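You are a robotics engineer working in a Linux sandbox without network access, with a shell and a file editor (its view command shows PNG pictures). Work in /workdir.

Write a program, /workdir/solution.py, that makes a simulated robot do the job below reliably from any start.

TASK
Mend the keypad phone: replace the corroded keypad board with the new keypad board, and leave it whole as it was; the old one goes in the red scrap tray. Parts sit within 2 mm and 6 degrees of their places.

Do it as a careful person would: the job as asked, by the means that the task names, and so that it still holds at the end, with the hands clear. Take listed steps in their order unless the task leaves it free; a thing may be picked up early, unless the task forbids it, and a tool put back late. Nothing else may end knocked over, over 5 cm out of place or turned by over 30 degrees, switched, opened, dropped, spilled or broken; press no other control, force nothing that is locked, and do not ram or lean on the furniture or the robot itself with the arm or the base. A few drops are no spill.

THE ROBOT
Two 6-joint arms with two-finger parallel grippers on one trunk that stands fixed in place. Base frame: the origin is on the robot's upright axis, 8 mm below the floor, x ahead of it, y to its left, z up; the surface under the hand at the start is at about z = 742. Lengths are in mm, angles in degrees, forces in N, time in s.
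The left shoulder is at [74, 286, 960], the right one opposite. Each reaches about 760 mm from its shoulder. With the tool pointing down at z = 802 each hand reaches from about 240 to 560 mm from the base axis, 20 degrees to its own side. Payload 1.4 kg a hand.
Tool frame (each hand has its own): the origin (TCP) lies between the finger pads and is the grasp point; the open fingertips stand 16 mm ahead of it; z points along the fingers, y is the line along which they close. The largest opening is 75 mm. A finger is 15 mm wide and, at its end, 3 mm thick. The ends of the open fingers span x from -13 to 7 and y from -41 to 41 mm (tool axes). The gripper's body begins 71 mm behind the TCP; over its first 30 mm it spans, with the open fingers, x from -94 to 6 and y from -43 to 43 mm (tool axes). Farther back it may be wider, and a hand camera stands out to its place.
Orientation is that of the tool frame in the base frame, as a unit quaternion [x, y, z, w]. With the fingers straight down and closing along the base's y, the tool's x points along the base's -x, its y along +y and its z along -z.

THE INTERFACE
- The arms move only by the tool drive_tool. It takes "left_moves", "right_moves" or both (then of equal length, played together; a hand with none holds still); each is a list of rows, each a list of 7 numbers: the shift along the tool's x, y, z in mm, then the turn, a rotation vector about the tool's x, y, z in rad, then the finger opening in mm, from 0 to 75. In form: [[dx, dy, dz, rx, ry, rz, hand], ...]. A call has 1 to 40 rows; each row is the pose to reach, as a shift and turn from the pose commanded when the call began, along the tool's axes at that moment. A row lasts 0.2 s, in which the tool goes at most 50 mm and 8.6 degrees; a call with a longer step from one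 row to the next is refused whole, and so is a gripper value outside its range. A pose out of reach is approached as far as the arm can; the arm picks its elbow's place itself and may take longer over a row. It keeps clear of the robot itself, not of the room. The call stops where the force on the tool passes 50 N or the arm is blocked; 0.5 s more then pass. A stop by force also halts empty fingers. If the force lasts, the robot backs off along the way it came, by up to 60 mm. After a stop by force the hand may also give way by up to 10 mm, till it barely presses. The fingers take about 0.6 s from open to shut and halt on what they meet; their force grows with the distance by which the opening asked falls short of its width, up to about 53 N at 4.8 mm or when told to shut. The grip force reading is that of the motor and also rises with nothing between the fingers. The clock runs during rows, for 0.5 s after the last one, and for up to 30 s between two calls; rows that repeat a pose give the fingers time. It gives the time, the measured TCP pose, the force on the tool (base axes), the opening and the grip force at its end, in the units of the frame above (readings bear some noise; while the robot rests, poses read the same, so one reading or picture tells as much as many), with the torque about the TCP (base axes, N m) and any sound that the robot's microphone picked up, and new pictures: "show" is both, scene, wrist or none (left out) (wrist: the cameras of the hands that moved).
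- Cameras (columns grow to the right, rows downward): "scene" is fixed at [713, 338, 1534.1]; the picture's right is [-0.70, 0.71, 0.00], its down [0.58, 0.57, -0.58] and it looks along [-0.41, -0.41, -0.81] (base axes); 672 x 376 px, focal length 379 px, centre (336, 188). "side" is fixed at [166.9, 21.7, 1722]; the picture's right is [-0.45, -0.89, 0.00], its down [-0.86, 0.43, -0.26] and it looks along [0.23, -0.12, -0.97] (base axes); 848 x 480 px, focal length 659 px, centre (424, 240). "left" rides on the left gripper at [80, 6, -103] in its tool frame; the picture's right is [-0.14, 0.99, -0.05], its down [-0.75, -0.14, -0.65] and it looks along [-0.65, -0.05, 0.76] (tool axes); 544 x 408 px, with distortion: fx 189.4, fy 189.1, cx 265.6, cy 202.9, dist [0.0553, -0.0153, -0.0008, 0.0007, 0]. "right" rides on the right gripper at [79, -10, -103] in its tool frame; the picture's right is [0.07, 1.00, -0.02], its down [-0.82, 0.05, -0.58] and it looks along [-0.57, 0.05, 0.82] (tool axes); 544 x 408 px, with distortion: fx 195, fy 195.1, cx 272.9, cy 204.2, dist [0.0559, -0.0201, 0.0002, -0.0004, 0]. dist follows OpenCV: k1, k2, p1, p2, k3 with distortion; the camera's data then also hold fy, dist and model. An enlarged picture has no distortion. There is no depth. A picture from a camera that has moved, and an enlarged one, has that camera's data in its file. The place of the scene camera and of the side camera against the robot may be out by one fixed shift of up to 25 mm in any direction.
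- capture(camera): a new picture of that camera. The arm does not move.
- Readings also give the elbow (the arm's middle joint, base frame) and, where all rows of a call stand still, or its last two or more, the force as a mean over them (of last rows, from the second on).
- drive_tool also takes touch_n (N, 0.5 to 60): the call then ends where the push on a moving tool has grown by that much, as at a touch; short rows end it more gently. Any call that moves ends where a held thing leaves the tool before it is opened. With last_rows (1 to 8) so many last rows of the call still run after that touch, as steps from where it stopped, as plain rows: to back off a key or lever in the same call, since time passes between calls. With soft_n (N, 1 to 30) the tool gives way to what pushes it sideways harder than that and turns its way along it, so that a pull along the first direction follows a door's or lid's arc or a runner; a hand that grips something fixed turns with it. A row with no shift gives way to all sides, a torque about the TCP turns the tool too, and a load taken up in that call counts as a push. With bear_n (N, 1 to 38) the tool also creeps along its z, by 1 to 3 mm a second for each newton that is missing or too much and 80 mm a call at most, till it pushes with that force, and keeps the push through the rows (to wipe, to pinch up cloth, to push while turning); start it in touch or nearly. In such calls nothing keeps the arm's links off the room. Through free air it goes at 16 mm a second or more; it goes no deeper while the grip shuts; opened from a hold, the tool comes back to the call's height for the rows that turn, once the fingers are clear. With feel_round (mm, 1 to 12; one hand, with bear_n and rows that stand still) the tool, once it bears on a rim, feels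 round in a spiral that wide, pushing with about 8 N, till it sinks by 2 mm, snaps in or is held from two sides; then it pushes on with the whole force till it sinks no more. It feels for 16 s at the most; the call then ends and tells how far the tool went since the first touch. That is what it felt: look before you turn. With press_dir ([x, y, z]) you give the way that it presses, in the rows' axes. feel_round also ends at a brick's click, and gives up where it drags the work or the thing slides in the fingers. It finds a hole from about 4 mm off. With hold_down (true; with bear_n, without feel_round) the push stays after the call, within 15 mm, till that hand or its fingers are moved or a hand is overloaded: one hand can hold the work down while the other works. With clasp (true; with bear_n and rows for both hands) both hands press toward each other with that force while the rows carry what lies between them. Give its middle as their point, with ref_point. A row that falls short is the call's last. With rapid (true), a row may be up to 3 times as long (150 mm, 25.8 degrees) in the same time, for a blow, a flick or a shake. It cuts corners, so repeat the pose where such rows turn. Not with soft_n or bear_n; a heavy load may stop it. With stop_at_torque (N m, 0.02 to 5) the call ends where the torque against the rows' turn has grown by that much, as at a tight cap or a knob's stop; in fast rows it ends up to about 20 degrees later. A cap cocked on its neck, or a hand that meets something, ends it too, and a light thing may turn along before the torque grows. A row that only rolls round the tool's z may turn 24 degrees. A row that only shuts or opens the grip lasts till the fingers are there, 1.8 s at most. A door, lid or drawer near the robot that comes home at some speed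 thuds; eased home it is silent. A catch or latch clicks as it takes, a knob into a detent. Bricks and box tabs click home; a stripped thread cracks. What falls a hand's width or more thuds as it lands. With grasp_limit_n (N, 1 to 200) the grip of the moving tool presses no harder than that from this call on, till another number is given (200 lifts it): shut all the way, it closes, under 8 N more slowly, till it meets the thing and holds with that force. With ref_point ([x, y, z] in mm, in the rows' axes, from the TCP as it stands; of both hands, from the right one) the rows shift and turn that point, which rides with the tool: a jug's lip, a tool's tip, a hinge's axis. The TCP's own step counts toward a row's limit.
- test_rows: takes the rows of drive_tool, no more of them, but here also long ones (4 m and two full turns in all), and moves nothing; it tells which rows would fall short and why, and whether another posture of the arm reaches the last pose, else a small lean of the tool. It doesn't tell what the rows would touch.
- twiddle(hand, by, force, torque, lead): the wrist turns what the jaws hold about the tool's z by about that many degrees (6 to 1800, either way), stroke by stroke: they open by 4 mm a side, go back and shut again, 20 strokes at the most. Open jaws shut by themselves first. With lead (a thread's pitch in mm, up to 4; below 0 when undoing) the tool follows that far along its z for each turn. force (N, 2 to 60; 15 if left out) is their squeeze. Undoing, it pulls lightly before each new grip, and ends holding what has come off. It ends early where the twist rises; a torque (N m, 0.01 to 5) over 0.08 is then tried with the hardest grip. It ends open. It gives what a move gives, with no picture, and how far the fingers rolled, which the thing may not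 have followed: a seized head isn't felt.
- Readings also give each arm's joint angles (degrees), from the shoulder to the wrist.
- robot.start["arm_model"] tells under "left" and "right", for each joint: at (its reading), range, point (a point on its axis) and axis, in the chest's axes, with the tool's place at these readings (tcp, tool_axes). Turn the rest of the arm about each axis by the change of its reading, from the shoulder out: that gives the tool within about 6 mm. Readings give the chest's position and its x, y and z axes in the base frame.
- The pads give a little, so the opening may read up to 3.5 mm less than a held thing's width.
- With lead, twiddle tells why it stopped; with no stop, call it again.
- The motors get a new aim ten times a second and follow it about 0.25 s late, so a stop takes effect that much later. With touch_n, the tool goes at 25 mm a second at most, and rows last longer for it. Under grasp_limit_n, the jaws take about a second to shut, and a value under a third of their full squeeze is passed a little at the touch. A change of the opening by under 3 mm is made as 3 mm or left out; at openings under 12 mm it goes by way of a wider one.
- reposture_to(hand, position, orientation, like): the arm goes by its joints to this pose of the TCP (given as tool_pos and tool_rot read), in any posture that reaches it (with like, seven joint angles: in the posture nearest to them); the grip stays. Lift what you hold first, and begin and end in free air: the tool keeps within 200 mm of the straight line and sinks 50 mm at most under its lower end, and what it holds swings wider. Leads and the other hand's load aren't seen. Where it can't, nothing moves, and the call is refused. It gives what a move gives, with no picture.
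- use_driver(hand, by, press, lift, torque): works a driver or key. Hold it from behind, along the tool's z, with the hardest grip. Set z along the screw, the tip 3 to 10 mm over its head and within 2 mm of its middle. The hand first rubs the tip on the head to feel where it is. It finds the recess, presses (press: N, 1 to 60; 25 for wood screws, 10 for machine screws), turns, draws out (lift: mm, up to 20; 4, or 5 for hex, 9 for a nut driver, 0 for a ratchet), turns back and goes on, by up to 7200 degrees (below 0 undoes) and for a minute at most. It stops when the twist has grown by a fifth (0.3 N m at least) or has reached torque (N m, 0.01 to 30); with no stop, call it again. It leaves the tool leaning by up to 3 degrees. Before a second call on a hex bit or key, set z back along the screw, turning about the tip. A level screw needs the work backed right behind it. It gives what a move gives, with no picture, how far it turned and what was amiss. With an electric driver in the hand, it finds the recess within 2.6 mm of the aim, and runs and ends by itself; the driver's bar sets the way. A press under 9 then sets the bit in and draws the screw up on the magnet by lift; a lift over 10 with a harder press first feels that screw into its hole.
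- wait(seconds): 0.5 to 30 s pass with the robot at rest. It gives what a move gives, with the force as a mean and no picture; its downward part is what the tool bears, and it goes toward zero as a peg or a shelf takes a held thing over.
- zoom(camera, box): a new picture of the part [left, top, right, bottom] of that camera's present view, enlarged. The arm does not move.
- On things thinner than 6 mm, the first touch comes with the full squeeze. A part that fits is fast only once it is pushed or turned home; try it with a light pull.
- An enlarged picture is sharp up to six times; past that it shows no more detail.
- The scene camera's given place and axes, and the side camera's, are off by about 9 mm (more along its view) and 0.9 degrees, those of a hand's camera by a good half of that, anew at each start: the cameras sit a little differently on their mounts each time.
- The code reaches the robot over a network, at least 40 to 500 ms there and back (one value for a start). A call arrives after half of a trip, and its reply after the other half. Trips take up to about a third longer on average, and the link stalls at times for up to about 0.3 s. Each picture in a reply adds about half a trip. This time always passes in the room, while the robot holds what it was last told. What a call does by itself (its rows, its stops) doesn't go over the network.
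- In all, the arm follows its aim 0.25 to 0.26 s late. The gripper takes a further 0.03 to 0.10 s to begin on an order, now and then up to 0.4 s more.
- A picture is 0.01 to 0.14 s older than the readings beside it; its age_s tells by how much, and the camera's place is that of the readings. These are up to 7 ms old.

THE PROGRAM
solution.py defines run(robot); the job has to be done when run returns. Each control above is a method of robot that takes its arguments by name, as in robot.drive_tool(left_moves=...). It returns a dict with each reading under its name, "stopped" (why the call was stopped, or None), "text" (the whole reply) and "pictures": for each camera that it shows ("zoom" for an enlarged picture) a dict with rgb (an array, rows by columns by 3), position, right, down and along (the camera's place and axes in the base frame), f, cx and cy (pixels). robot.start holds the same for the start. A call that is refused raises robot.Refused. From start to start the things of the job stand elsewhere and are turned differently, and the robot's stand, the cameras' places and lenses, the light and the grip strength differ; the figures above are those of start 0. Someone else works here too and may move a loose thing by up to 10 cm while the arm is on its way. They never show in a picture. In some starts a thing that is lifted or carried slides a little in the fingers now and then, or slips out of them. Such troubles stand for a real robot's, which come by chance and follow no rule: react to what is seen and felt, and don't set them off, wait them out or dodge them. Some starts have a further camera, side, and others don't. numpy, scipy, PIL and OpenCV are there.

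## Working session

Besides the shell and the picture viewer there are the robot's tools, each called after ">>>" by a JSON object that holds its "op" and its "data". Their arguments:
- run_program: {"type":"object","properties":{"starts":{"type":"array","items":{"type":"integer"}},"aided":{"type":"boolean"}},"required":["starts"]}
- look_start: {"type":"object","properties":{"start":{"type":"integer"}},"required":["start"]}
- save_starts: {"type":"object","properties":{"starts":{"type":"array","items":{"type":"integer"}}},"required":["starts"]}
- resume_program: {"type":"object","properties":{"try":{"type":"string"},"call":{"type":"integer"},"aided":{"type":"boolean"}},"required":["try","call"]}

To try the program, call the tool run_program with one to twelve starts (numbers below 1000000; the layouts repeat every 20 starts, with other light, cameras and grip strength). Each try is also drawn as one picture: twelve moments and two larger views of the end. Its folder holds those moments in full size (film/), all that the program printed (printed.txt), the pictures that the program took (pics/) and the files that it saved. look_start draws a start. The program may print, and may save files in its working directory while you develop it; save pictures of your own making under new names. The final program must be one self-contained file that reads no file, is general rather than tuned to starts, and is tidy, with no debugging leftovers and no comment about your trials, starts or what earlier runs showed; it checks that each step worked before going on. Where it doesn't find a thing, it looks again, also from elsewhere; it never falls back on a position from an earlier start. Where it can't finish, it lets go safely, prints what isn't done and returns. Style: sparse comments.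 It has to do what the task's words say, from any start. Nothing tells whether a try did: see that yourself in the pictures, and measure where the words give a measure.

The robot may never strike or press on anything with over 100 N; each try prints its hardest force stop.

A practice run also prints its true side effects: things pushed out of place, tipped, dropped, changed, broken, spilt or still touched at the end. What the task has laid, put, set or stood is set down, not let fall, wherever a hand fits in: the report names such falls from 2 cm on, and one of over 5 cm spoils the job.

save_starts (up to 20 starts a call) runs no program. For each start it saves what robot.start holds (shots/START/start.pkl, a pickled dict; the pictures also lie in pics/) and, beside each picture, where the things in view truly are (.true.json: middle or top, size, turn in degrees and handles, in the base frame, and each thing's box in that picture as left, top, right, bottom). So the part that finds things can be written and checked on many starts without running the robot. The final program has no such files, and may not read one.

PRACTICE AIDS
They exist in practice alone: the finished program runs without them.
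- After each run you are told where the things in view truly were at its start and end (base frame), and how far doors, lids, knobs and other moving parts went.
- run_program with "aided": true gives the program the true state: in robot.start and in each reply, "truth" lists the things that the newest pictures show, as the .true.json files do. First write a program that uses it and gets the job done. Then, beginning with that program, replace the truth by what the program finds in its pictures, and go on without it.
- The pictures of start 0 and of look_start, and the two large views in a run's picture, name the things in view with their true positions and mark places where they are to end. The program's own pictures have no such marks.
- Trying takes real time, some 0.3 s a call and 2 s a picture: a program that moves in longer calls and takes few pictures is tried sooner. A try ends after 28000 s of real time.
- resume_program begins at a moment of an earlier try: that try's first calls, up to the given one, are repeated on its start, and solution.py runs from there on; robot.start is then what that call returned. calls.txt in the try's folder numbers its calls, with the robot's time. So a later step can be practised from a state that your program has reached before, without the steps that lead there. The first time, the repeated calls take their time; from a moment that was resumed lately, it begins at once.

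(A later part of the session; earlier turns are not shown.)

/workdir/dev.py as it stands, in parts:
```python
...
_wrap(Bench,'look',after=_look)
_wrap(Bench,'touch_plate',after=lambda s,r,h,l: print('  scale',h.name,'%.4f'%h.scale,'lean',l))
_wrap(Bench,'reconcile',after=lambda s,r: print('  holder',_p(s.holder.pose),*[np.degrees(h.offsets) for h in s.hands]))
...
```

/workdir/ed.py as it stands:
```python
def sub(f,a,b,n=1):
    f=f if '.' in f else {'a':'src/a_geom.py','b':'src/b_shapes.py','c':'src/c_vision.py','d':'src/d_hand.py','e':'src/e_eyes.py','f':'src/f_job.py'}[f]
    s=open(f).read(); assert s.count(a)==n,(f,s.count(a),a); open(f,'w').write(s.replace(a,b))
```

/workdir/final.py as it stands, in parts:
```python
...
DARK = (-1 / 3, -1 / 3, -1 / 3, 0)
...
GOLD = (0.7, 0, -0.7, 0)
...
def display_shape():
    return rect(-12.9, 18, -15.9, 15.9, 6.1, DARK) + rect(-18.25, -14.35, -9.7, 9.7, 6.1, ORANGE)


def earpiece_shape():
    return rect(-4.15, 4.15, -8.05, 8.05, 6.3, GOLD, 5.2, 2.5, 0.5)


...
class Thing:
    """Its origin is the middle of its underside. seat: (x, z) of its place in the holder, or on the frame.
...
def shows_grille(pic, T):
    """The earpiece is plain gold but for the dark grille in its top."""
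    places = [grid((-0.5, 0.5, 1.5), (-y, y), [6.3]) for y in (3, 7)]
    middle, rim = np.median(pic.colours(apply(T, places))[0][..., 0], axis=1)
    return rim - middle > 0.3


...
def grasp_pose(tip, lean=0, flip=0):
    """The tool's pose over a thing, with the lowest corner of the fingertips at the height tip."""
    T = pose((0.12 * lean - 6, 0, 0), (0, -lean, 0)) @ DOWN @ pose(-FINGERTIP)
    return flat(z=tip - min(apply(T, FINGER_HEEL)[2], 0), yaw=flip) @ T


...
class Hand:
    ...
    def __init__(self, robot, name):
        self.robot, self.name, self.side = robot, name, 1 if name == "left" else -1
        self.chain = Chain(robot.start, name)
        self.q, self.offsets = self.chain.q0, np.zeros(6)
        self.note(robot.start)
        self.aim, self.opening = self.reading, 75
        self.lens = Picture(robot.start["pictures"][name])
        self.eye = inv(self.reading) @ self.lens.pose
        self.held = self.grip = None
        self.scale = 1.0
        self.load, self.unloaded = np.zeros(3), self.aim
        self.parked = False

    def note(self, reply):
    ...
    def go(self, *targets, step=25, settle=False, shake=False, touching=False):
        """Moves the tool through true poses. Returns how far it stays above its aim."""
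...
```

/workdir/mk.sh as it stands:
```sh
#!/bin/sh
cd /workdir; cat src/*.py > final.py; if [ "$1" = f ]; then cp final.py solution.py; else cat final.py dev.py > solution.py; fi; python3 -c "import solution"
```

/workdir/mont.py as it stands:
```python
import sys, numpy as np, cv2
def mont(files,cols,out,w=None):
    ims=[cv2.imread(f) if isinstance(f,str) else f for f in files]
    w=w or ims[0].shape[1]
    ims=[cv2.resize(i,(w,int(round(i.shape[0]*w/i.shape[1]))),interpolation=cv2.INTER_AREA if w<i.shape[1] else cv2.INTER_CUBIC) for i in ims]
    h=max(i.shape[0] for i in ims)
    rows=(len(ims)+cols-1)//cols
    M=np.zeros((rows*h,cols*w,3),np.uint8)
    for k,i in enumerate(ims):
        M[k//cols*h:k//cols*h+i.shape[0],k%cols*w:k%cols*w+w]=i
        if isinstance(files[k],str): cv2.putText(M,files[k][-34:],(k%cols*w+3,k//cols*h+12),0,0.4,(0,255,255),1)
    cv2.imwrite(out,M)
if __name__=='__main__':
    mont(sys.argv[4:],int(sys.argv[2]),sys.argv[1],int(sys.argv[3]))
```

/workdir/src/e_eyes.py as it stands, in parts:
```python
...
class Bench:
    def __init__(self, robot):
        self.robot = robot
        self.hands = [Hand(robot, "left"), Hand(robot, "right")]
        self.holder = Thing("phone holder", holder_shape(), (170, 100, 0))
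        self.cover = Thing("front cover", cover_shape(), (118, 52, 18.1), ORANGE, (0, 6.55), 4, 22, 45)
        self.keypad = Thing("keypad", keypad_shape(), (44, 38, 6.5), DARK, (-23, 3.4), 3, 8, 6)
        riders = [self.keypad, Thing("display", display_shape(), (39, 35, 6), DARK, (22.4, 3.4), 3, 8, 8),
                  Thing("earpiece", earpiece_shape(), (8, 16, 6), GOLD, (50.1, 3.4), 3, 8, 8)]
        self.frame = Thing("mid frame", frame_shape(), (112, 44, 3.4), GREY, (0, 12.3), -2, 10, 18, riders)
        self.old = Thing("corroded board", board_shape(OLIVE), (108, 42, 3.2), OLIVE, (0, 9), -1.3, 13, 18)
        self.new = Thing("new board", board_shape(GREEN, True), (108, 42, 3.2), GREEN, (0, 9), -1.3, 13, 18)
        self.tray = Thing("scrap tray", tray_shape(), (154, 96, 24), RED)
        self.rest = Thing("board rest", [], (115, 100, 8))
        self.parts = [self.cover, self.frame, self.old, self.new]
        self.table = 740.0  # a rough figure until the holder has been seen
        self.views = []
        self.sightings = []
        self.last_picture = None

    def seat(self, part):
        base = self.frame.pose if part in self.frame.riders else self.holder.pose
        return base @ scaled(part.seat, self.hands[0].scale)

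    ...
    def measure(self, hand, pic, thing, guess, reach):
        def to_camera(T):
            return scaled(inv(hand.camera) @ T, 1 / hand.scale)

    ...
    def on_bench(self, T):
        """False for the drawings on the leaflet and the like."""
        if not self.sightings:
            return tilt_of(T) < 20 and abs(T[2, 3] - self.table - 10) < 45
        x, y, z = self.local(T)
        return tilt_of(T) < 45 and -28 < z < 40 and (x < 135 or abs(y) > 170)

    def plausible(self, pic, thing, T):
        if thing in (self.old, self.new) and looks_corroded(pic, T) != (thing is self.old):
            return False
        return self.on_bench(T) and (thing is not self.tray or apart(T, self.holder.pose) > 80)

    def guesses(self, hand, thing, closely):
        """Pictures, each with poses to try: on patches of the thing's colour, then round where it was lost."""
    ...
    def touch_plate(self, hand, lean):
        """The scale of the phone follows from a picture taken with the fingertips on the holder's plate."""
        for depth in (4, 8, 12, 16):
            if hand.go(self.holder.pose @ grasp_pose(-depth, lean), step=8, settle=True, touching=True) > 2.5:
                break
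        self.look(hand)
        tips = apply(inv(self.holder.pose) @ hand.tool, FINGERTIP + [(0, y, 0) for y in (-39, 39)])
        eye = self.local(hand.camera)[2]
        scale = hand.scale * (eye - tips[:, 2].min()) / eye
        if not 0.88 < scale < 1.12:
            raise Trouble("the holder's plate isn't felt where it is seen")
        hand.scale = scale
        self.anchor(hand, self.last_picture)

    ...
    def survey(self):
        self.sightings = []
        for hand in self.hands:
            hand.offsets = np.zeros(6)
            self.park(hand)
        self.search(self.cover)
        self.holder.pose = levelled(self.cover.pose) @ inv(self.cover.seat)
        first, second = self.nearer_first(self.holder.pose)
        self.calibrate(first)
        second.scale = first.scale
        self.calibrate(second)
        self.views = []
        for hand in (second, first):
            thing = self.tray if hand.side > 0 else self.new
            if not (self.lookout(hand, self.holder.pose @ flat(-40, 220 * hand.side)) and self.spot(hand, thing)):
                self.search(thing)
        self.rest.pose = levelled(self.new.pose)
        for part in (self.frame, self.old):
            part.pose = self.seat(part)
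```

```bash
cd /workdir && cat > e_.py <<'E'
from ed import sub
import re
sub('d',"        self.scale = 1.0\n","")
sub('e','''        self.views = []
        self.sightings = []
        self.last_picture = None
''','''        self.scale = 1.0
        self.views, self.sightings, self.touches = [], [], []
        self.last_picture = None
''')
sub('e','self.hands[0].scale','self.scale')
sub('e','''        """The scale of the phone follows from a picture taken with the fingertips on the holder's plate."""
        for depth in (4, 8, 12, 16):
            if hand.go(self.holder.pose @ grasp_pose(-depth, lean), step=8, settle=True, touching=True) > 2.5:''',
'''        """The scale of the phone follows from a picture taken with the fingertips on the holder's plate.
        An arm that sticks short of the plate gives too small a scale, so the largest counts."""
        for depth in (7, 11, 15, 19):
            if hand.go(self.holder.pose @ grasp_pose(-depth, lean), step=8, settle=True, touching=True) > 5.5:''')
sub('e','''        hand.scale = scale
''','''        self.touches.append(scale)
        self.scale = max(self.touches)
''')
sub('e','''        self.sightings = []
        for hand''','''        self.sightings, self.touches = [], []
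        for hand''')
sub('e','''        second.scale = first.scale
''','')
sub('e','''            return False
        return self.on_bench(T) and''','''            return False
        if thing is self.earpiece and not shows_grille(pic, T):
            return False
        return self.on_bench(T) and''')
sub('e','''        riders = [self.keypad, Thing("display", display_shape(), (39, 35, 6), DARK, (22.4, 3.4), 3, 8, 8),
                  Thing("earpiece", earpiece_shape(), (8, 16, 6), GOLD, (50.1, 3.4), 3, 8, 8)]
''','''        self.display = Thing("display", display_shape(), (39, 35, 6), DARK, (22.4, 3.4), 3, 8, 8)
        self.earpiece = Thing("earpiece", earpiece_shape(), (8, 16, 6), GOLD, (50.1, 3.4), 3, 8, 8)
        riders = [self.keypad, self.display, self.earpiece]
''')
for f in ('src/e_eyes.py','src/f_job.py'):
    s=open(f).read(); open(f,'w').write(s.replace('hand.scale','self.scale'))
sub('dev.py',"'%.4f'%h.scale","'%.4f'%s.touches[-1]")
sub('dev.py',"h.scale","s.scale")
E
python3 e_.py && grep -n 'scale\b' src/*.py | grep -v 'self.scale'; cat drop2.py; cat drop3.py; grep -B3 -A14 Snag runs/045_start{59,61}/printed.txt -h | grep -E '^>|Snag' | cut -c1-100
```

```text
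src/b_shapes.py:4:# Sizes are nominal, x points to the display end; the true scale is measured at run time.
src/e_eyes.py:263:        """The scale of the phone follows from a picture taken with the fingertips on the holder's plate.
src/e_eyes.py:264:        An arm that sticks short of the plate gives too small a scale, so the largest counts."""
src/e_eyes.py:272:        if not 0.88 < scale < 1.12:
src/e_eyes.py:274:        self.touches.append(scale)
src/e_eyes.py:290:        x = least_squares(misfit, np.r_[self.holder.pose[:3, 3], yaw_of(self.holder.pose), np.zeros(12)], x_scale="jac").x

# ---- practice only: let go of parts at random in mid-carry
_rng=np.random.default_rng(); _send=Hand.send; _left={}; _count={}
MEAN={'front cover':260,'mid frame':1e9,'corroded board':330,'new board':380}
def _send2(s,poses,**k):
    p=s.held
    if p and p.name in MEAN and s.opening==0 and _count.get(p.name,0)<2 and not _pulling[0]:
        _left.setdefault(p.name,_rng.uniform(15,1.3*MEAN[p.name]))
        P=np.array([T[:3,3] for T in (s.aim,*poses)]); P[1:-1]=(P[:-2]+2*P[1:-1]+P[2:])/4
        d=np.linalg.norm(np.diff(P,axis=0),axis=1); d[d<4]=0; c=np.cumsum(d)
        if c[-1]>_left[p.name]:
            i=int(np.argmax(c>_left[p.name])); del _left[p.name]; _count[p.name]=_count.get(p.name,0)+1
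            if i>30: _send(s,poses[:i-8]); poses=poses[i-8:]; i=8
            cut=poses[:i+3]
            rows=[[float(v) for v in (*D[:3,3],*rotvec(D),0 if j<i else min(75,s.width+8))] for j,D in enumerate(inv(s.aim)@T for T in cut)]
            s.note(s.robot.drive_tool(**{s.name+'_moves':rows})); s.aim=cut[-1]
            _send(s,[raised(s.aim,12)]); _send(s,[s.aim]*3); s.relax()
            print('DROP',p.name,_p(inv(_S[0].holder.pose)@cut[i]@s.grip),'t',round(_CLK[0]))
            raise Trouble('let go')
        _left[p.name]-=c[-1]
    _send(s,poses,**k)
Hand.send=_send2
_pulling=[False]; _S=[None]
_wrap(Repair,'stance',before=lambda s:(_pulling.__setitem__(0,True),_S.__setitem__(0,s)))
_wrap(Repair,'lift',before=lambda s,h:_pulling.__setitem__(0,False))
_wrap(Repair,'search',after=lambda s,r,t: s.sightings and t is not s.tray and print('FOUND',t.name,_p(inv(s.holder.pose)@t.pose),'v%03d'%_N[0]))

# ---- practice only: let go of parts near the holder's edge
_rng=np.random.default_rng(); _send=Hand.send; _left={}; _count={}
ZONE={'front cover':(55,90,0),'mid frame':(76,92,0),'corroded board':(40,95,1),'new board':(40,95,1)}
def _send2(s,poses,**k):
    p=s.held
    if p and p.name in ZONE and s.opening==0 and _count.get(p.name,0)<ZONE[p.name][2] and not _pulling[0]:
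        _left.setdefault(p.name,_rng.uniform(*ZONE[p.name][:2]))
        W=inv(_S[0].holder.pose)@s.tool@inv(s.reading)
        y=np.array([abs((W@T@s.grip)[1,3]) for T in (s.aim,*poses)])-_left[p.name]
        cross=np.nonzero(y[1:]*y[:-1]<0)[0]
        if len(cross):
            i=int(cross[0]); del _left[p.name]; _count[p.name]=_count.get(p.name,0)+1
            A=(s.aim,*poses)[i]; at=nudged(A,gap(A,poses[i])*y[i]/(y[i]-y[i+1]))
            _send(s,[*poses[:i],at,at])
            s.opening=min(75,s.width+8); _send(s,[at,at]); _send(s,[raised(s.aim,15)]); s.opening=0; _send(s,[s.aim]*3)
            print('DROP',p.name,_p(W@at@s.grip),'t',round(_CLK[0]))
            raise Trouble('let go')
    _send(s,poses,**k)
Hand.send=_send2
_pulling=[False]; _S=[None]
_wrap(Repair,'stance',before=lambda s:(_pulling.__setitem__(0,True),_S.__setitem__(0,s)))
_wrap(Repair,'lift',before=lambda s,h:_pulling.__setitem__(0,False))
_wrap(Repair,'search',after=lambda s,r,t: s.sightings and t is not s.tray and print('FOUND',t.name,_p(inv(s.holder.pose)@t.pose),'v%03d'%_N[0]))
_wrap(Repair,'slide',after=lambda s,r,t,d: print('FOUND slid',d[:2],_p(inv(s.holder.pose)@t.pose),t.lost,'v%03d'%_N[0]))
Snag: the right arm stopped in row 6 (right hand): the held thing left the tool; the commanded pose 
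> empty_hands t 372
> install new board t 380
> search new board t 380
> spot right new board True t 386
> pick new board right 0 0 t 386
> put_on_table left (318.1,116.7,736.1 y0.5 t0.0) t 146
Snag: the left arm stopped in row 17 (left hand): the held thing left the tool; the commanded pose i
> empty_hands t 150
> take_off front cover t 158
> search front cover t 158
> spot left front cover True t 161
> take_off mid frame t 161
> pick mid frame left 0 0 t 161
Snag: the right arm stopped in row 6 (right hand): the held thing left the tool; the commanded pose 
> empty_hands t 356
> install mid frame t 363
> search mid frame t 363
> spot right mid frame True t 366
> pick mid frame right 0 0 t 366
```

```bash
cd /workdir && cp -r src bak/src046 && ./mk.sh && sed -e "s/'mid frame':1e9/'mid frame':230/" -e "s/_count.get(p.name,0)<2/_count.get(p.name,0)<(2 if 'board' in p.name else 1)/" drop2.py >> solution.py && python3 -c "import solution"
```

```text
(no output)
```

>>> {"op": "run_program", "data": {"starts": [0,1,3,5,6,8,12,19], "aided": true}}

```text
start 0: the program ran to its end; ended at 809 s after 361 calls; force stops 0; side effects: none; picture: runs/046_start0/film.png
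truly, at the start (base frame, mm): new keypad board middle [394.0, -358.0, 752.0], turned 97.0 degrees; grey rubber keypad middle [374.0, -99.0, 772.0], turned -101.0 degrees; small phone display middle [420.0, -108.0, 770.0], turned -101.0 degrees; black back shell middle [398.0, -104.0, 759.0], turned -101.0 degrees; orange front cover middle [398.0, -104.0, 766.0], turned -101.0 degrees; scrap top [499.0, 174.0, 746.0], turned -106.0 degrees; narrow board rest middle [389.0, -360.0, 746.0], turned -90.0 degrees; red scrap tray middle [499.0, 174.0, 755.0], turned -106.0 degrees; leaflet middle [632.0, -152.0, 877.0], turned -102.0 degrees
truly, at the end (base frame, mm): white mid frame middle [398.0, -104.0, 766.0], turned -101.0 degrees; grey rubber keypad middle [375.0, -100.0, 772.0], turned -101.0 degrees; small phone display middle [421.0, -109.0, 770.0], turned -101.0 degrees; black back shell middle [398.0, -104.0, 759.0], turned -101.0 degrees; orange front cover middle [398.0, -104.0, 766.0], turned -101.0 degrees; corroded keypad board middle [500.0, 175.0, 748.0], turned -106.0 degrees; scrap top [499.0, 173.0, 746.0], turned -106.0 degrees; narrow board rest middle [389.0, -360.0, 746.0], turned -90.0 degrees; red scrap tray middle [499.0, 173.0, 755.0], turned -106.0 degrees
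0 t0.0) err [-1.6  1.4 -4.9] [-0.   0.8  0.5] short -4.7 F [-0.4 -0.2 -1.2]  e119
END t 809 cpu 14
=============================================================================================================================================================================================================================================================================================================================================================================================================================================================================================================================================================================================================================================================================================================================================================================================================================================================================================================================================================================================================================================================================================================================================================================================================================================================================================================================================================================================================================================================================================================================================================================================================================================================================================================================================================================================================================================================================================================================================================================================================================================================================================================================================================================================================================================================================================================================================================================================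===================================================================================================

start 1: the program ran to its end; ended at 1430 s after 675 calls; force stops 0; side effects: none; picture: runs/046_start1/film.png
truly, at the start (base frame, mm): new keypad board middle [455.0, -299.0, 746.0], turned -54.0 degrees; grey rubber keypad middle [370.0, 7.0, 764.0], turned -91.0 degrees; small phone display middle [415.0, 6.0, 762.0], turned -91.0 degrees; black back shell middle [393.0, 7.0, 753.0], turned -91.0 degrees; orange front cover middle [393.0, 7.0, 759.0], turned -91.0 degrees; scrap top [437.0, 322.0, 740.0], turned -70.0 degrees; red scrap tray middle [437.0, 322.0, 749.0], turned -70.0 degrees; narrow board rest middle [459.0, -298.0, 740.0], turned -48.0 degrees; leaflet middle [694.0, 16.0, 875.0], turned -89.0 degrees
truly, at the end (base frame, mm): new keypad board middle [393.0, 7.0, 754.0], turned -90.0 degrees; white mid frame middle [331.0, -70.0, 739.0], turned -92.0 degrees; grey rubber keypad middle [314.0, -63.0, 748.0], turned -91.0 degrees; small phone display middle [353.0, -71.0, 743.0], turned -93.0 degrees; gold earpiece middle [380.0, -72.0, 743.0], turned -93.0 degrees; black back shell middle [393.0, 7.0, 753.0], turned -91.0 degrees; orange front cover middle [295.0, 110.0, 745.0], turned -87.0 degrees; corroded keypad board middle [495.0, 216.0, 742.0], turned -48.0 degrees; scrap top [492.0, 216.0, 740.0], turned -46.0 degrees; narrow board rest middle [459.0, -298.0, 740.0], turned -48.0 degrees; red scrap tray middle [492.0, 216.0, 749.0], turned -46.0 degrees; privacy film pack middle [136.0, -671.0, 644.0], turned -1.0 degrees; screen glass pack middle [131.0, -702.0, 646.0], turned -2.0 degrees
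t0.0) err [-1.5 -3.2 -4.2] [ 0.   0.4 -0.3] short -4.2 F [-0.1 -0.5 -1.1]  e121
END t 1430 cpu 252
=============================================================================================================================================================================================================================================================================================================================================================================================================================================================================================================================================================================================================================================================================================================================================================================================================================================================================================================================================================================================================================================================================================================================================================================================================================================================================================================================================================================================================================================================================================================================================================================================================================================================================================================================================================================================================================================================================================================================================================================================================================================================================================================================================================================================================================================================================================================================================================================================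===================================================================================================

start 3: the program ran to its end; ended at 1486 s after 562 calls; force stops 0; side effects: none; picture: runs/046_start3/film.png
truly, at the start (base frame, mm): new keypad board middle [573.0, -173.0, 741.0], turned 90.0 degrees; grey rubber keypad middle [386.0, 85.0, 760.0], turned -85.0 degrees; small phone display middle [432.0, 89.0, 759.0], turned -85.0 degrees; black back shell middle [410.0, 87.0, 748.0], turned -85.0 degrees; orange front cover middle [410.0, 87.0, 755.0], turned -85.0 degrees; scrap top [501.0, 401.0, 736.0], turned -107.0 degrees; red scrap tray middle [501.0, 401.0, 744.0], turned -107.0 degrees; narrow board rest middle [569.0, -178.0, 736.0], turned -90.0 degrees; leaflet middle [680.0, 105.0, 865.0], turned -76.0 degrees
truly, at the end (base frame, mm): new keypad board middle [410.0, 87.0, 750.0], turned -85.0 degrees; white mid frame middle [410.0, 87.0, 755.0], turned -85.0 degrees; grey rubber keypad middle [405.0, -51.0, 737.0], turned -97.0 degrees; small phone display middle [432.0, 89.0, 759.0], turned -85.0 degrees; gold earpiece middle [460.0, 92.0, 759.0], turned -85.0 degrees; black back shell middle [410.0, 87.0, 748.0], turned -85.0 degrees; orange front cover middle [301.0, 202.0, 741.0], turned -70.0 degrees; corroded keypad board middle [501.0, 402.0, 738.0], turned -107.0 degrees; scrap top [501.0, 401.0, 736.0], turned -107.0 degrees; red scrap tray middle [501.0, 401.0, 744.0], turned -107.0 degrees; privacy film pack middle [219.0, -612.0, 640.0], turned 5.0 degrees; screen glass pack middle [217.0, -643.0, 640.0], turned 4.0 degrees; earpiece pack middle [212.0, -675.0, 629.0], turned 5.0 degrees; privacy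 film pack middle [234.0, -701.0, 635.0], turned 4.0 degrees; narrow board rest middle [569.0, -178.0, 736.0], turned -90.0 degrees; lens guard pack middle [231.0, -730.0, 633.0], turned 5.0 degrees
truly, parts that move: bottom right small parts cabinet drawer slides from 0 (shut) to 125 (open) mm: 0 at the start, 0 to 0 on the way, 0 at the end; third right small parts cabinet drawer slides from 0 (shut) to 125 (open) mm: 0 at the start, 0 to 0 on the way, 0 at the end; second right small parts cabinet drawer slides from 0 (shut) to 125 (open) mm: 0 at the start, 0 to 0 on the way, 0 at the end
0.0 t0.0) err [-0.5 -1.1 -3.6] [0.2 0.9 0.2] short -3.8 F [ 0.2 -0.2 -0.9]  e121
END t 1486 cpu 38
================================================================================================================================================================================================================================================================================================================================================================================================================================================================================================================================================================================================================================================================================================================================================================================================================================================================================================================================================================================================================================================================================================================================================================================================================================================================================================================================================================================================================================================================================================================================================================================================================================================================================================================================================================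================================================================================================================================================================================================================================================================================================================================================================================================================================================================================================================================================================================================================================================================================================================================

start 5: the program ran to its end; ended at 963 s after 368 calls; force stops 0; side effects: none; picture: runs/046_start5/film.png
truly, at the start (base frame, mm): new keypad board middle [520.0, -190.0, 736.0], turned -75.0 degrees; grey rubber keypad middle [457.0, -71.0, 754.0], turned -79.0 degrees; small phone display middle [500.0, -63.0, 752.0], turned -79.0 degrees; black back shell middle [479.0, -67.0, 742.0], turned -79.0 degrees; orange front cover middle [479.0, -67.0, 749.0], turned -79.0 degrees; scrap top [517.0, 303.0, 730.0], turned -95.0 degrees; red scrap tray middle [517.0, 303.0, 738.0], turned -95.0 degrees; narrow board rest middle [515.0, -192.0, 730.0], turned -45.0 degrees; leaflet middle [751.0, -25.0, 858.0], turned -77.0 degrees
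truly, at the end (base frame, mm): new keypad board middle [520.0, -190.0, 736.0], turned -75.0 degrees; white mid frame middle [352.0, 106.0, 735.0], turned -90.0 degrees; grey rubber keypad middle [341.0, 70.0, 731.0], turned -110.0 degrees; small phone display middle [374.0, 107.0, 737.0], turned -90.0 degrees; gold earpiece middle [400.0, 107.0, 736.0], turned -90.0 degrees; black back shell middle [479.0, -67.0, 742.0], turned -79.0 degrees; orange front cover middle [367.0, 17.0, 735.0], turned -78.0 degrees; corroded keypad board middle [479.0, -67.0, 744.0], turned -79.0 degrees; scrap top [517.0, 303.0, 730.0], turned -95.0 degrees; red scrap tray middle [517.0, 303.0, 738.0], turned -95.0 degrees; narrow board rest middle [515.0, -192.0, 730.0], turned -45.0 degrees; bottom right small parts cabinet drawer middle [520.0, 688.0, 920.0], slid to 0.0 (shut 0.0, open 125.0); third right small parts cabinet drawer middle [520.0, 688.0, 993.0], slid to 0.0 (shut 0.0, open 125.0); second right small parts cabinet drawer middle [520.0, 688.0, 1066.0], slid to 0.0 (shut 0.0, open 125.0)
truly, parts that move: bottom right small parts cabinet drawer slides from 0 (shut) to 125 (open) mm: 0 at the start, 0 to 0 on the way, 0 at the end; second right small parts cabinet drawer slides from 0 (shut) to 125 (open) mm: 0 at the start, 0 to 0 on the way, 0 at the end; top drawer slides from 0 (shut) to 475 (open) mm: 0 at the start, 0 to 0 on the way, 0 at the end; third right small parts cabinet drawer slides from 0 (shut) to 125 (open) mm: 0 at the start, 0 to 0 on the way, 0 at the end
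0 t0.0) err [-2.  -0.5 -3.6] [ 0.2  0.3 -0.4] short -3.6 F [ 0.  -0.1 -1.9]  e122
END t 963 cpu 33
=============================================================================================================================================================================================================================================================================================================================================================================================================================================================================================================================================================================================================================================================================================================================================================================================================================================================================================================================================================================================================================================================================================================================================================================================================================================================================================================================================================================================================================================================================================================================================================================================================================================================================================================================================================================================================================================================================================================================================================================================================================================================================================================================================================================================================================================================================================================================================================================================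===================================================================================================

start 6: the program ran to its end; ended at 1140 s after 474 calls; force stops 0; side effects: none; picture: runs/046_start6/film.png
truly, at the start (base frame, mm): new keypad board middle [479.0, -320.0, 752.0], turned 113.0 degrees; grey rubber keypad middle [299.0, -40.0, 770.0], turned -96.0 degrees; small phone display middle [342.0, -45.0, 768.0], turned -96.0 degrees; black back shell middle [321.0, -43.0, 759.0], turned -96.0 degrees; orange front cover middle [321.0, -43.0, 765.0], turned -96.0 degrees; scrap top [452.0, 287.0, 747.0], turned -102.0 degrees; narrow board rest middle [475.0, -318.0, 747.0], turned -93.0 degrees; leaflet middle [577.0, -57.0, 872.0], turned -102.0 degrees; red scrap tray middle [452.0, 287.0, 755.0], turned -102.0 degrees
truly, at the end (base frame, mm): new keypad board middle [322.0, -42.0, 760.0], turned -96.0 degrees; white mid frame middle [322.0, -43.0, 765.0], turned -96.0 degrees; grey rubber keypad middle [291.0, -298.0, 747.0], turned -85.0 degrees; small phone display middle [343.0, -45.0, 768.0], turned -96.0 degrees; gold earpiece middle [370.0, -48.0, 768.0], turned -96.0 degrees; black back shell middle [321.0, -43.0, 759.0], turned -96.0 degrees; orange front cover middle [299.0, -221.0, 752.0], turned -115.0 degrees; corroded keypad board middle [455.0, 290.0, 748.0], turned -102.0 degrees; scrap top [452.0, 291.0, 747.0], turned -102.0 degrees; narrow board rest middle [475.0, -318.0, 747.0], turned -93.0 degrees; red scrap tray middle [452.0, 291.0, 755.0], turned -102.0 degrees; coiled cable middle [417.0, 711.0, 914.0]; bottom right small parts cabinet drawer middle [573.0, 670.0, 937.0], slid to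 0.0 (shut 0.0, open 125.0)
truly, parts that move: bottom right small parts cabinet drawer slides from 0 (shut) to 125 (open) mm: 0 at the start, 0 to 0 on the way, 0 at the end; third right small parts cabinet drawer slides from 0 (shut) to 125 (open) mm: 0 at the start, 0 to 0 on the way, 0 at the end
 t0.0) err [-2.3  1.  -5.2] [-0.1  1.   0.3] short -5.2 F [ 0.5  1.3 -1.4]  e119
END t 1139 cpu 45
===========================================================================================================================================================================================================================================================================================================================================================================================================================================================================================================================================================================================================================================================================================================================================================================================================================================================================================================================================================================================================================================================================================================================================================================================================================================================================================================================================================================================================================================================================================================================================================================================================================================================================================================================================================================================================================================================================================================================================================================================================================================================================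=====================================================================================================================================================================================================================================================================================================================================================================================================================

start 8: the program ran to its end; ended at 822 s after 323 calls; force stops 0; side effects: none; picture: runs/046_start8/film.png
truly, at the start (base frame, mm): new keypad board middle [443.0, -297.0, 743.0], turned 96.0 degrees; grey rubber keypad middle [353.0, -17.0, 761.0], turned -93.0 degrees; small phone display middle [398.0, -19.0, 759.0], turned -93.0 degrees; black back shell middle [376.0, -18.0, 749.0], turned -93.0 degrees; orange front cover middle [376.0, -18.0, 756.0], turned -93.0 degrees; scrap top [447.0, 312.0, 737.0], turned -143.0 degrees; narrow board rest middle [441.0, -300.0, 737.0], turned -113.0 degrees; leaflet middle [621.0, -8.0, 859.0], turned -91.0 degrees; red scrap tray middle [447.0, 312.0, 745.0], turned -143.0 degrees
truly, at the end (base frame, mm): new keypad board middle [376.0, -18.0, 751.0], turned -93.0 degrees; white mid frame middle [333.0, -136.0, 736.0], turned -97.0 degrees; grey rubber keypad middle [314.0, -179.0, 738.0], turned 80.0 degrees; small phone display middle [355.0, -139.0, 740.0], turned -97.0 degrees; gold earpiece middle [383.0, -143.0, 740.0], turned -96.0 degrees; black back shell middle [376.0, -18.0, 749.0], turned -93.0 degrees; orange front cover middle [299.0, 91.0, 742.0], turned -92.0 degrees; corroded keypad board middle [417.0, 312.0, 738.0], turned -142.0 degrees; scrap top [447.0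, 312.0, 737.0], turned -143.0 degrees; red scrap tray middle [447.0, 312.0, 745.0], turned -143.0 degrees; narrow board rest middle [442.0, -298.0, 737.0], turned -111.0 degrees; coiled cable middle [342.0, 748.0, 904.0]; privacy film pack middle [90.0, -684.0, 640.0], turned -3.0 degrees; screen glass pack middle [84.0, -714.0, 642.0], turned -4.0 degrees
truly, parts that move: bottom right small parts cabinet drawer slides from 0 (shut) to 125 (open) mm: 0 at the start, 0 to 0 on the way, 0 at the end; third right small parts cabinet drawer slides from 0 (shut) to 125 (open) mm: 0 at the start, 0 to 0 on the way, 0 at the end
0 t0.0) err [-1.7  2.5 -6.4] [-0.4  0.7  0.2] short -6.2 F [-0.2  0.5 -1.1]  e122
END t 822 cpu 59
===============================================================================================================================================================================================================================================================================================================================================================================================================================================================================================================================================================================================================================================================================================================================================================================================================================================================================================================================================================================================================================================================================================================================================================================================================================================================================================================================================================================================================================================================================================================================================================================================================================================================================================================================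=================================================================================================================================================================================================================================================================================================================================================================================================================================================================================================================================================================================================================================================================================================================================================================

start 12: the program ran to its end; ended at 1095 s after 507 calls; force stops 0; side effects: none; picture: runs/046_start12/film.png
truly, at the start (base frame, mm): new keypad board middle [484.0, -292.0, 740.0], turned -101.0 degrees; grey rubber keypad middle [352.0, -21.0, 758.0], turned -96.0 degrees; small phone display middle [396.0, -25.0, 757.0], turned -96.0 degrees; black back shell middle [374.0, -23.0, 747.0], turned -96.0 degrees; orange front cover middle [374.0, -23.0, 753.0], turned -96.0 degrees; scrap top [431.0, 319.0, 734.0], turned -113.0 degrees; narrow board rest middle [486.0, -293.0, 734.0], turned -76.0 degrees; leaflet middle [613.0, -21.0, 858.0], turned -100.0 degrees; red scrap tray middle [431.0, 319.0, 742.0], turned -113.0 degrees
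truly, at the end (base frame, mm): new keypad board middle [375.0, -23.0, 748.0], turned -96.0 degrees; white mid frame middle [375.0, -23.0, 753.0], turned -96.0 degrees; grey rubber keypad middle [351.0, -21.0, 758.0], turned -96.0 degrees; small phone display middle [397.0, -25.0, 757.0], turned -95.0 degrees; gold earpiece middle [425.0, -28.0, 757.0], turned -96.0 degrees; black back shell middle [375.0, -23.0, 746.0], turned -96.0 degrees; orange front cover middle [375.0, -23.0, 753.0], turned -96.0 degrees; corroded keypad board middle [404.0, 264.0, 736.0], turned -113.0 degrees; scrap top [404.0, 264.0, 734.0], turned -113.0 degrees; red scrap tray middle [404.0, 264.0, 742.0], turned -113.0 degrees; narrow board rest middle [486.0, -293.0, 734.0], turned -76.0 degrees; coiled cable middle [413.0, 679.0, 901.0]; privacy film pack middle [54.0, -673.0, 639.0], turned -6.0 degrees
truly, parts that move: bottom right small parts cabinet drawer slides from 0 (shut) to 125 (open) mm: 0 at the start, 0 to 0 on the way, 0 at the end; third right small parts cabinet drawer slides from 0 (shut) to 125 (open) mm: 0 at the start, 0 to 0 on the way, 0 at the end; second right small parts cabinet drawer slides from 0 (shut) to 125 (open) mm: 0 at the start, 0 to 0 on the way, 0 at the end
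 t0.0) err [-1.4  3.4 -3.7] [-0.1  0.6  0.1] short -3.7 F [ 1.2  0.8 -1.6]  e121
END t 1094 cpu 64
=============================================================================================================================================================================================================================================================================================================================================================================================================================================================================================================================================================================================================================================================================================================================================================================================================================================================================================================================================================================================================================================================================================================================================================================================================================================================================================================================================================================================================================================================================================================================================================================================================================================================================================================================================================================================================================================================================================================================================================================================================================================================================================================================================================================================================================================================================================================================================================================================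===================================================================================================

start 19: the program ran to its end; ended at 1383 s after 590 calls; force stops 0; side effects: none; picture: runs/046_start19/film.png
truly, at the start (base frame, mm): new keypad board middle [519.0, -412.0, 741.0], turned 31.0 degrees; grey rubber keypad middle [384.0, -66.0, 759.0], turned -95.0 degrees; small phone display middle [429.0, -69.0, 758.0], turned -95.0 degrees; black back shell middle [407.0, -67.0, 748.0], turned -95.0 degrees; orange front cover middle [407.0, -67.0, 754.0], turned -95.0 degrees; scrap top [523.0, 201.0, 735.0], turned -101.0 degrees; red scrap tray middle [523.0, 201.0, 743.0], turned -101.0 degrees; leaflet middle [635.0, -102.0, 856.0], turned -100.0 degrees; narrow board rest middle [517.0, -411.0, 735.0], turned -128.0 degrees
truly, at the end (base frame, mm): new keypad board middle [407.0, -67.0, 749.0], turned -95.0 degrees; white mid frame middle [407.0, -68.0, 754.0], turned -95.0 degrees; grey rubber keypad middle [384.0, -65.0, 760.0], turned -96.0 degrees; small phone display middle [429.0, -70.0, 758.0], turned -95.0 degrees; gold earpiece middle [456.0, -72.0, 758.0], turned -95.0 degrees; black back shell middle [407.0, -67.0, 748.0], turned -95.0 degrees; orange front cover middle [407.0, -67.0, 754.0], turned -95.0 degrees; corroded keypad board middle [522.0, 203.0, 737.0], turned -101.0 degrees; scrap top [523.0, 201.0, 735.0], turned -101.0 degrees; coiled cable middle [462.0, 648.0, 902.0]; narrow board rest middle [517.0, -411.0, 735.0], turned -128.0 degrees; red scrap tray middle [523.0, 201.0, 743.0], turned -101.0 degrees; privacy film pack middle [100.0, -724.0, 643.0], turned -5.0 degrees
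 t0.0) err [-1.5  0.9 -5. ] [-0.3  0.8  0.2] short -4.9 F [ 0.2  0.3 -0.6]  e121
END t 1383 cpu 58
=============================================================================================================================================================================================================================================================================================================================================================================================================================================================================================================================================================================================================================================================================================================================================================================================================================================================================================================================================================================================================================================================================================================================================================================================================================================================================================================================================================================================================================================================================================================================================================================================================================================================================================================================================================================================================================================================================================================================================================================================================================================================================================================================================================================================================================================================================================================================================================================================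===================================================================================================
```

```bash
cd /workdir && ./mk.sh && for s in 0 1 3 5 6 8 12 19; do echo "== $s"; grep -E '^(DROP|FOUND|Snag|Not done|The phone|> slide)' runs/046_start$s/printed.txt | grep -v 'let go' | cut -c1-90 | sed -E 's/([0-9])\.[0-9]/\1/g; s/corroded/old/; s/front //; s/mid //' | uniq -c | sed -E 's/^ +1 //; s/^ +//' | tr '\n' ';' | cut -c1-2300; echo; done
```

```text
== 0
Snag: the grip on the old board is 52 mm wide.;DROP old board (0,110,37 y-2 t2) t 309;FOUND old board (2,113,-3 y-1 t6) v035;DROP new board (-39,-101,33 y34 t4) t 466;FOUND new board (-20,-106,6 y51 t16) v053;DROP new board (-27,-92,36 y37 t15) t 504;FOUND new board (-13,-85,6 y38 t9) v058;DROP frame (-70,65,32 y1 t4) t 612;FOUND frame (-78,102,-7 y1 t0) v077;DROP cover (-99,-112,42 y-1 t5) t 708;FOUND cover (-96,-110,-7 y-0 t2) v095;The phone is mended and the old board is in the scrap tray.;

== 1
DROP cover (-104,103,24 y-0 t0) t 164;FOUND cover (-98,98,-4 y2 t1) v020;DROP old board (3,250,33 y15 t0) t 276;FOUND old board (8,228,-7 y16 t0) v034;> slide old board  t 298;FOUND old board (35,182,-9 y31 t18) v039;Snag: the old board isn't where it was.;FOUND old board (35,183,-8 y31 t19) v042;Snag: the old board isn't where it was.;FOUND old board (36,183,-9 y31 t17) v046;> slide old board  t 380;Snag: the old board isn't where it was.;FOUND old board (36,183,-9 y31 t15) v050;> slide old board  t 406;FOUND old board (71,142,-7 y40 t1) v056;Snag: the grip on the old board is 2 mm wide.;Snag: the old board isn't where it was.;FOUND old board (90,121,-7 y36 t0) v064;> slide old board  t 516;FOUND old board (113,110,-8 y35 t0) v069;DROP old board (106,102,14 y35 t0) t 574;FOUND old board (111,111,-8 y36 t0) v073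;DROP new board (19,-274,38 y31 t1) t 680;FOUND new board (37,-285,-14 y34 t7) v084;DROP new board (-3,-77,39 y7 t4) t 724;FOUND new board (16,-84,-13 y3 t4) v089;DROP frame (-55,-61,29 y-0 t2) t 814;FOUND frame (113,242,-24 y38 t2) v122;Snag: the frame isn't where it was.;FOUND frame (112,243,-24 y38 t2) v157;Snag: the frame isn't where it was.;FOUND frame (55,176,-10 y130 t6) v177;> slide old board  t 1098;FOUND frame (92,190,11 y-139 t0) v185;Snag: the frame isn't where it was.;FOUND frame (76,203,-9 y-139 t9) v189;Snag: the frame isn't where it was.;FOUND frame (80,202,-9 y-138 t8) v193;> slide old board  t 1209;FOUND frame (82,199,-14 y-138 t6) v198;Snag: the frame isn't where it was.;FOUND frame (83,197,-13 y-137 t6) v202;Snag: the frame isn't where it was.;FOUND frame (84,196,-12 y-136 t7) v205;> slide old board  t 1321;FOUND frame (82,195,-12 y-137 t7) v211;Snag: the frame isn't where it was.;FOUND frame (84,195,-12 y-135 t7) v214;Snag: the frame isn't where it was.;Not done: putting the frame back, having the small parts in their places, putting the cove;

== 3
DROP cover (-44,33,41 y-3 t3) t 180;FOUND cover (-26,46,7 y11 t30) v026;DROP old board (20,86,40 y-10 t3) t 388;FOUND old board (9,80,-9 y-0 t0) v042;> slide old board  t 406;FOUND old board (24,87,-7 y0 t0) v048;DROP old board (37,144,39 y-10 t3) t 472;FOUND old board (27,143,-9 y-5 t0) v052;Snag: the new board doesn't rise.;DROP new board (-52,-103,37 y-93 t2) t 668;FOUND new board (-23,-103,1 y-86 t10) v073;DROP new board (2,-23,30 y-3 t3) t 783;FOUND new board (4,0,17 y0 t0) v089;DROP frame (-77,-101,36 y-2 t3) t 902;FOUND frame (-87,-95,-7 y0 t1) v105;Snag: the keypad isn't seen in the hand.;Snag: the left arm stopped in row 2 (left hand): the held thing left the tool; the command;Snag: the grip on the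 keypad is 22 mm wide.;Snag: the left arm stopped in row 2 (left hand): the held thing left the tool; the command;Snag: the grip on the keypad is 22 mm wide.;Snag: the keypad isn't where it was.;FOUND keypad (-19,-130,-8 y-12 t0) v158;Snag: the keypad isn't where it was.;FOUND keypad (-20,-130,-8 y-13 t0) v167;Snag: the grip on the keypad is 32 mm wide.;Snag: the grip on the keypad is 0 mm wide.;Not done: having the small parts in their places, putting the cover back, pressing the cov;

== 5
DROP cover (-23,20,39 y-0 t2) t 221;FOUND cover (-2,2,11 y1 t14) v034;DROP frame (-104,139,31 y-0 t1) t 331;FOUND frame (-81,115,6 y-13 t1) v044;8 Snag: the frame doesn't get to its place.;Not done: taking the frame out, putting the old board in the tray, fitting the new bo;

== 6
DROP cover (-54,-80,41 y2 t2) t 171;FOUND cover (-25,-84,-1 y-19 t5) v023;DROP old board (13,274,36 y-4 t3) t 334;FOUND old board (26,248,-8 y-5 t0) v040;DROP new board (17,-288,25 y92 t2) t 451;FOUND new board (24,-299,-8 y89 t0) v052;DROP new board (-10,-31,29 y13 t2) t 501;FOUND new board (7,-61,-0 y16 t11) v056;DROP frame (-24,54,30 y1 t3) t 612;FOUND frame (-15,67,-5 y0 t14) v074;Snag: a move was refused: row 2 steps farther than a row can; nothing moved.;> slide frame  t 672;FOUND frame (-34,137,-8 y-3 t0) v081;Snag: the keypad isn't seen in the hand.;FOUND keypad (-2,-269,-8 y16 t0) v106;Snag: the right arm stopped in row 4 (right hand): the held thing left the tool; the comma;FOUND keypad (-5,-267,-8 y16 t0) v110;Snag: the right arm stopped in row 4 (right hand): the held thing left the tool; the comma;FOUND keypad (-6,-267,-8 y15 t0) v114;Snag: the right arm stopped in row 4 (right hand): the held thing left the tool; the comma;FOUND keypad (-7,-266,-8 y14 t0) v121;Snag: the right arm stopped in row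 4 (right hand): the held thing left the tool; the comma;FOUND keypad (-7,-267,-8 y14 t0) v125;Snag: the right arm stopped in row 4 (right hand): the held thing left the tool; the comma;FOUND keypad (-7,-266,-8 y15 t0) v132;Snag: the grip on the keypad is 32 mm wide.;Snag: the keypad isn't where it was.;FOUND keypad (-9,-262,-8 y11 t0) v138;Snag: the right arm stopped in row 4 (right hand): the held thing left the tool; the comma;Not done: having the small parts in their places, putting the cover back, pressing the cov;

== 8
DROP cover (-80,87,12 y-1 t3) t 162;FOUND cover (-81,105,-4 y0 t0) v020;DROP old board (42,320,34 y-51 t4) t 292;FOUND old board (26,337,-2 y-49 t1) v032;DROP frame (-11,-28,32 y-3 t2) t 457;FOUND frame (-25,-64,-3 y0 t15) v053;Snag: the frame isn't where it was.;FOUND frame (-26,-77,-6 y-0 t0) v058;> slide frame  t 507;FOUND frame (-31,-123,-9 y-2 t1) v065;6 Snag: the fingers don't get down beside the frame.;Snag: the grip on the frame is 41 mm wide.;Not done: putting the frame back, having the small parts in their places, putting the cove;

== 12
DROP frame (-31,31,29 y1 t1) t 199;Snag: the frame isn't found.;FOUND frame (-14,17,11 y-0 t0) v066;DROP old board (-4,142,32 y-8 t1) t 514;FOUND old board (-6,134,-6 y-22 t5) v078;DROP old board (-8,309,34 y-19 t2) t 560;FOUND old board (-10,289,-12 y-16 t3) v083;> slide old board  t 574;FOUND old board (-33,231,2 y-16 t7) v092;Snag: the old board isn't where it was.;FOUND old board (-31,230,-8 y-16 t3) v098;> slide old board  t 631;FOUND old board (-31,230,-6 y-16 t0) v104;> slide old board  t 660;FOUND old board (-31,229,-6 y-16 t0) v108;> slide old board  t 690;FOUND old board (-43,185,-7 y-17 t0) v111;Snag: the right arm stopped in row 2 (right hand): the held thing left the tool; the comma;Snag: the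 grip on the keypad is 19 mm wide.;DROP cover (-33,-35,39 y1 t1) t 980;FOUND cover (-50,-67,-1 y3 t8) v145;The phone is mended and the old board is in the scrap tray.;

== 19
FOUND new board (143,-335,0 y125 t0) v015;DROP cover (-35,-37,44 y-3 t2) t 150;FOUND cover (-31,-50,0 y-3 t13) v021;DROP frame (-50,45,32 y-3 t4) t 252;FOUND frame (3,1,-3 y-0 t2) v050;Snag: the frame isn't where it was.;FOUND frame (-25,48,-0 y-1 t24) v053;DROP old board (18,131,38 y-4 t2) t 481;FOUND old board (11,128,-4 y-6 t6) v065;DROP old board (27,192,36 y-7 t2) t 526;FOUND old board (18,183,-9 y-7 t1) v071;DROP new board (84,-337,32 y122 t3) t 626;FOUND new board (82,-330,-3 y130 t13) v082;DROP new board (12,-130,28 y62 t4) t 719;FOUND new board (22,-135,-7 y72 t0) v091;3 Snag: the cover doesn't go into its place.;The phone is mended and the old board is in the scrap tray.;
```

```bash
cd /workdir; python3 mont.py view/a.png 4 420 runs/046_start1/v0{34,35,36,37,38,39}.jpg runs/046_start12/v0{83,84,85,86,88,92}.jpg; grep -A22 'FOUND corroded board (8' runs/046_start1/printed.txt | cut -c1-130 | grep -v ' r 14 '
```

```text
FOUND corroded board (8.4,228.2,-7.6 y16.1 t0.2) v034
> search scrap tray t 287
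    go l (439.6,330.2,921.1 y0.1 t0.0) err [-0.5 -1.3  2.3] [-0.1 -0.4  0.1] short 2.2 F [-2.4 -0.2 -0.6]  e73
> spot left scrap tray False t 298
   v035 l scrap tray r 4 q 0.97 [-0.1 -0.1  0.   0.   0.   0. ] (439.2,331.4,735.1 y20.3 t0.0)
> slide corroded board  t 298
    go l (408.3,240.2,776.7 y16.2 t0.0) err [-0.7 -0.   0.1] [-0.1  0.1  0.1] short 0.1 F [ 1.6  0.  -0.1] se e100
   v036 l corroded board r 4 q 0.78 [ 1.1  0.9 -0.3  0.   0.2  0.3] (408.1,241.2,735.2 y16.4 t0.1)
   fingers 29.0 30.0
    go l (428.8,195.4,747.4 y16.4 t0.0) err [-1.7 10.5 12.7] [-1.4 -0.1 -0.2] short 12.6 F [-3.5  1.5  5.2] to e92
    go l (427.1,205.9,785.2 y16.6 t1.4) err [-2.   0.9 -2. ] [-0.2  0.4  0.2] short -2.0 F [ 1.3  0.7 -1.4] se e91
   v037 l corroded board r 4 q 0.18 [ 2.1 -0.6 -2.  -3.8  0.3  1.5] (428.2,206.2,739.0 y18.1 t2.4)
> search corroded board t 319
    go l (435.2,196.7,921.1 y0.1 t0.0) err [-0.7  1.6 -5. ] [-0.4  0.5 -0.8] short -5.0 F [-1.3  0.  -1.3]  e70
> spot left corroded board True t 322
   v038 l corroded board r 4 q 0.62 [ 0.  -0.1 -0.1 -0.6 -0.1 -0. ] (433.6,195.3,735.2 y32.8 t1.7)
```

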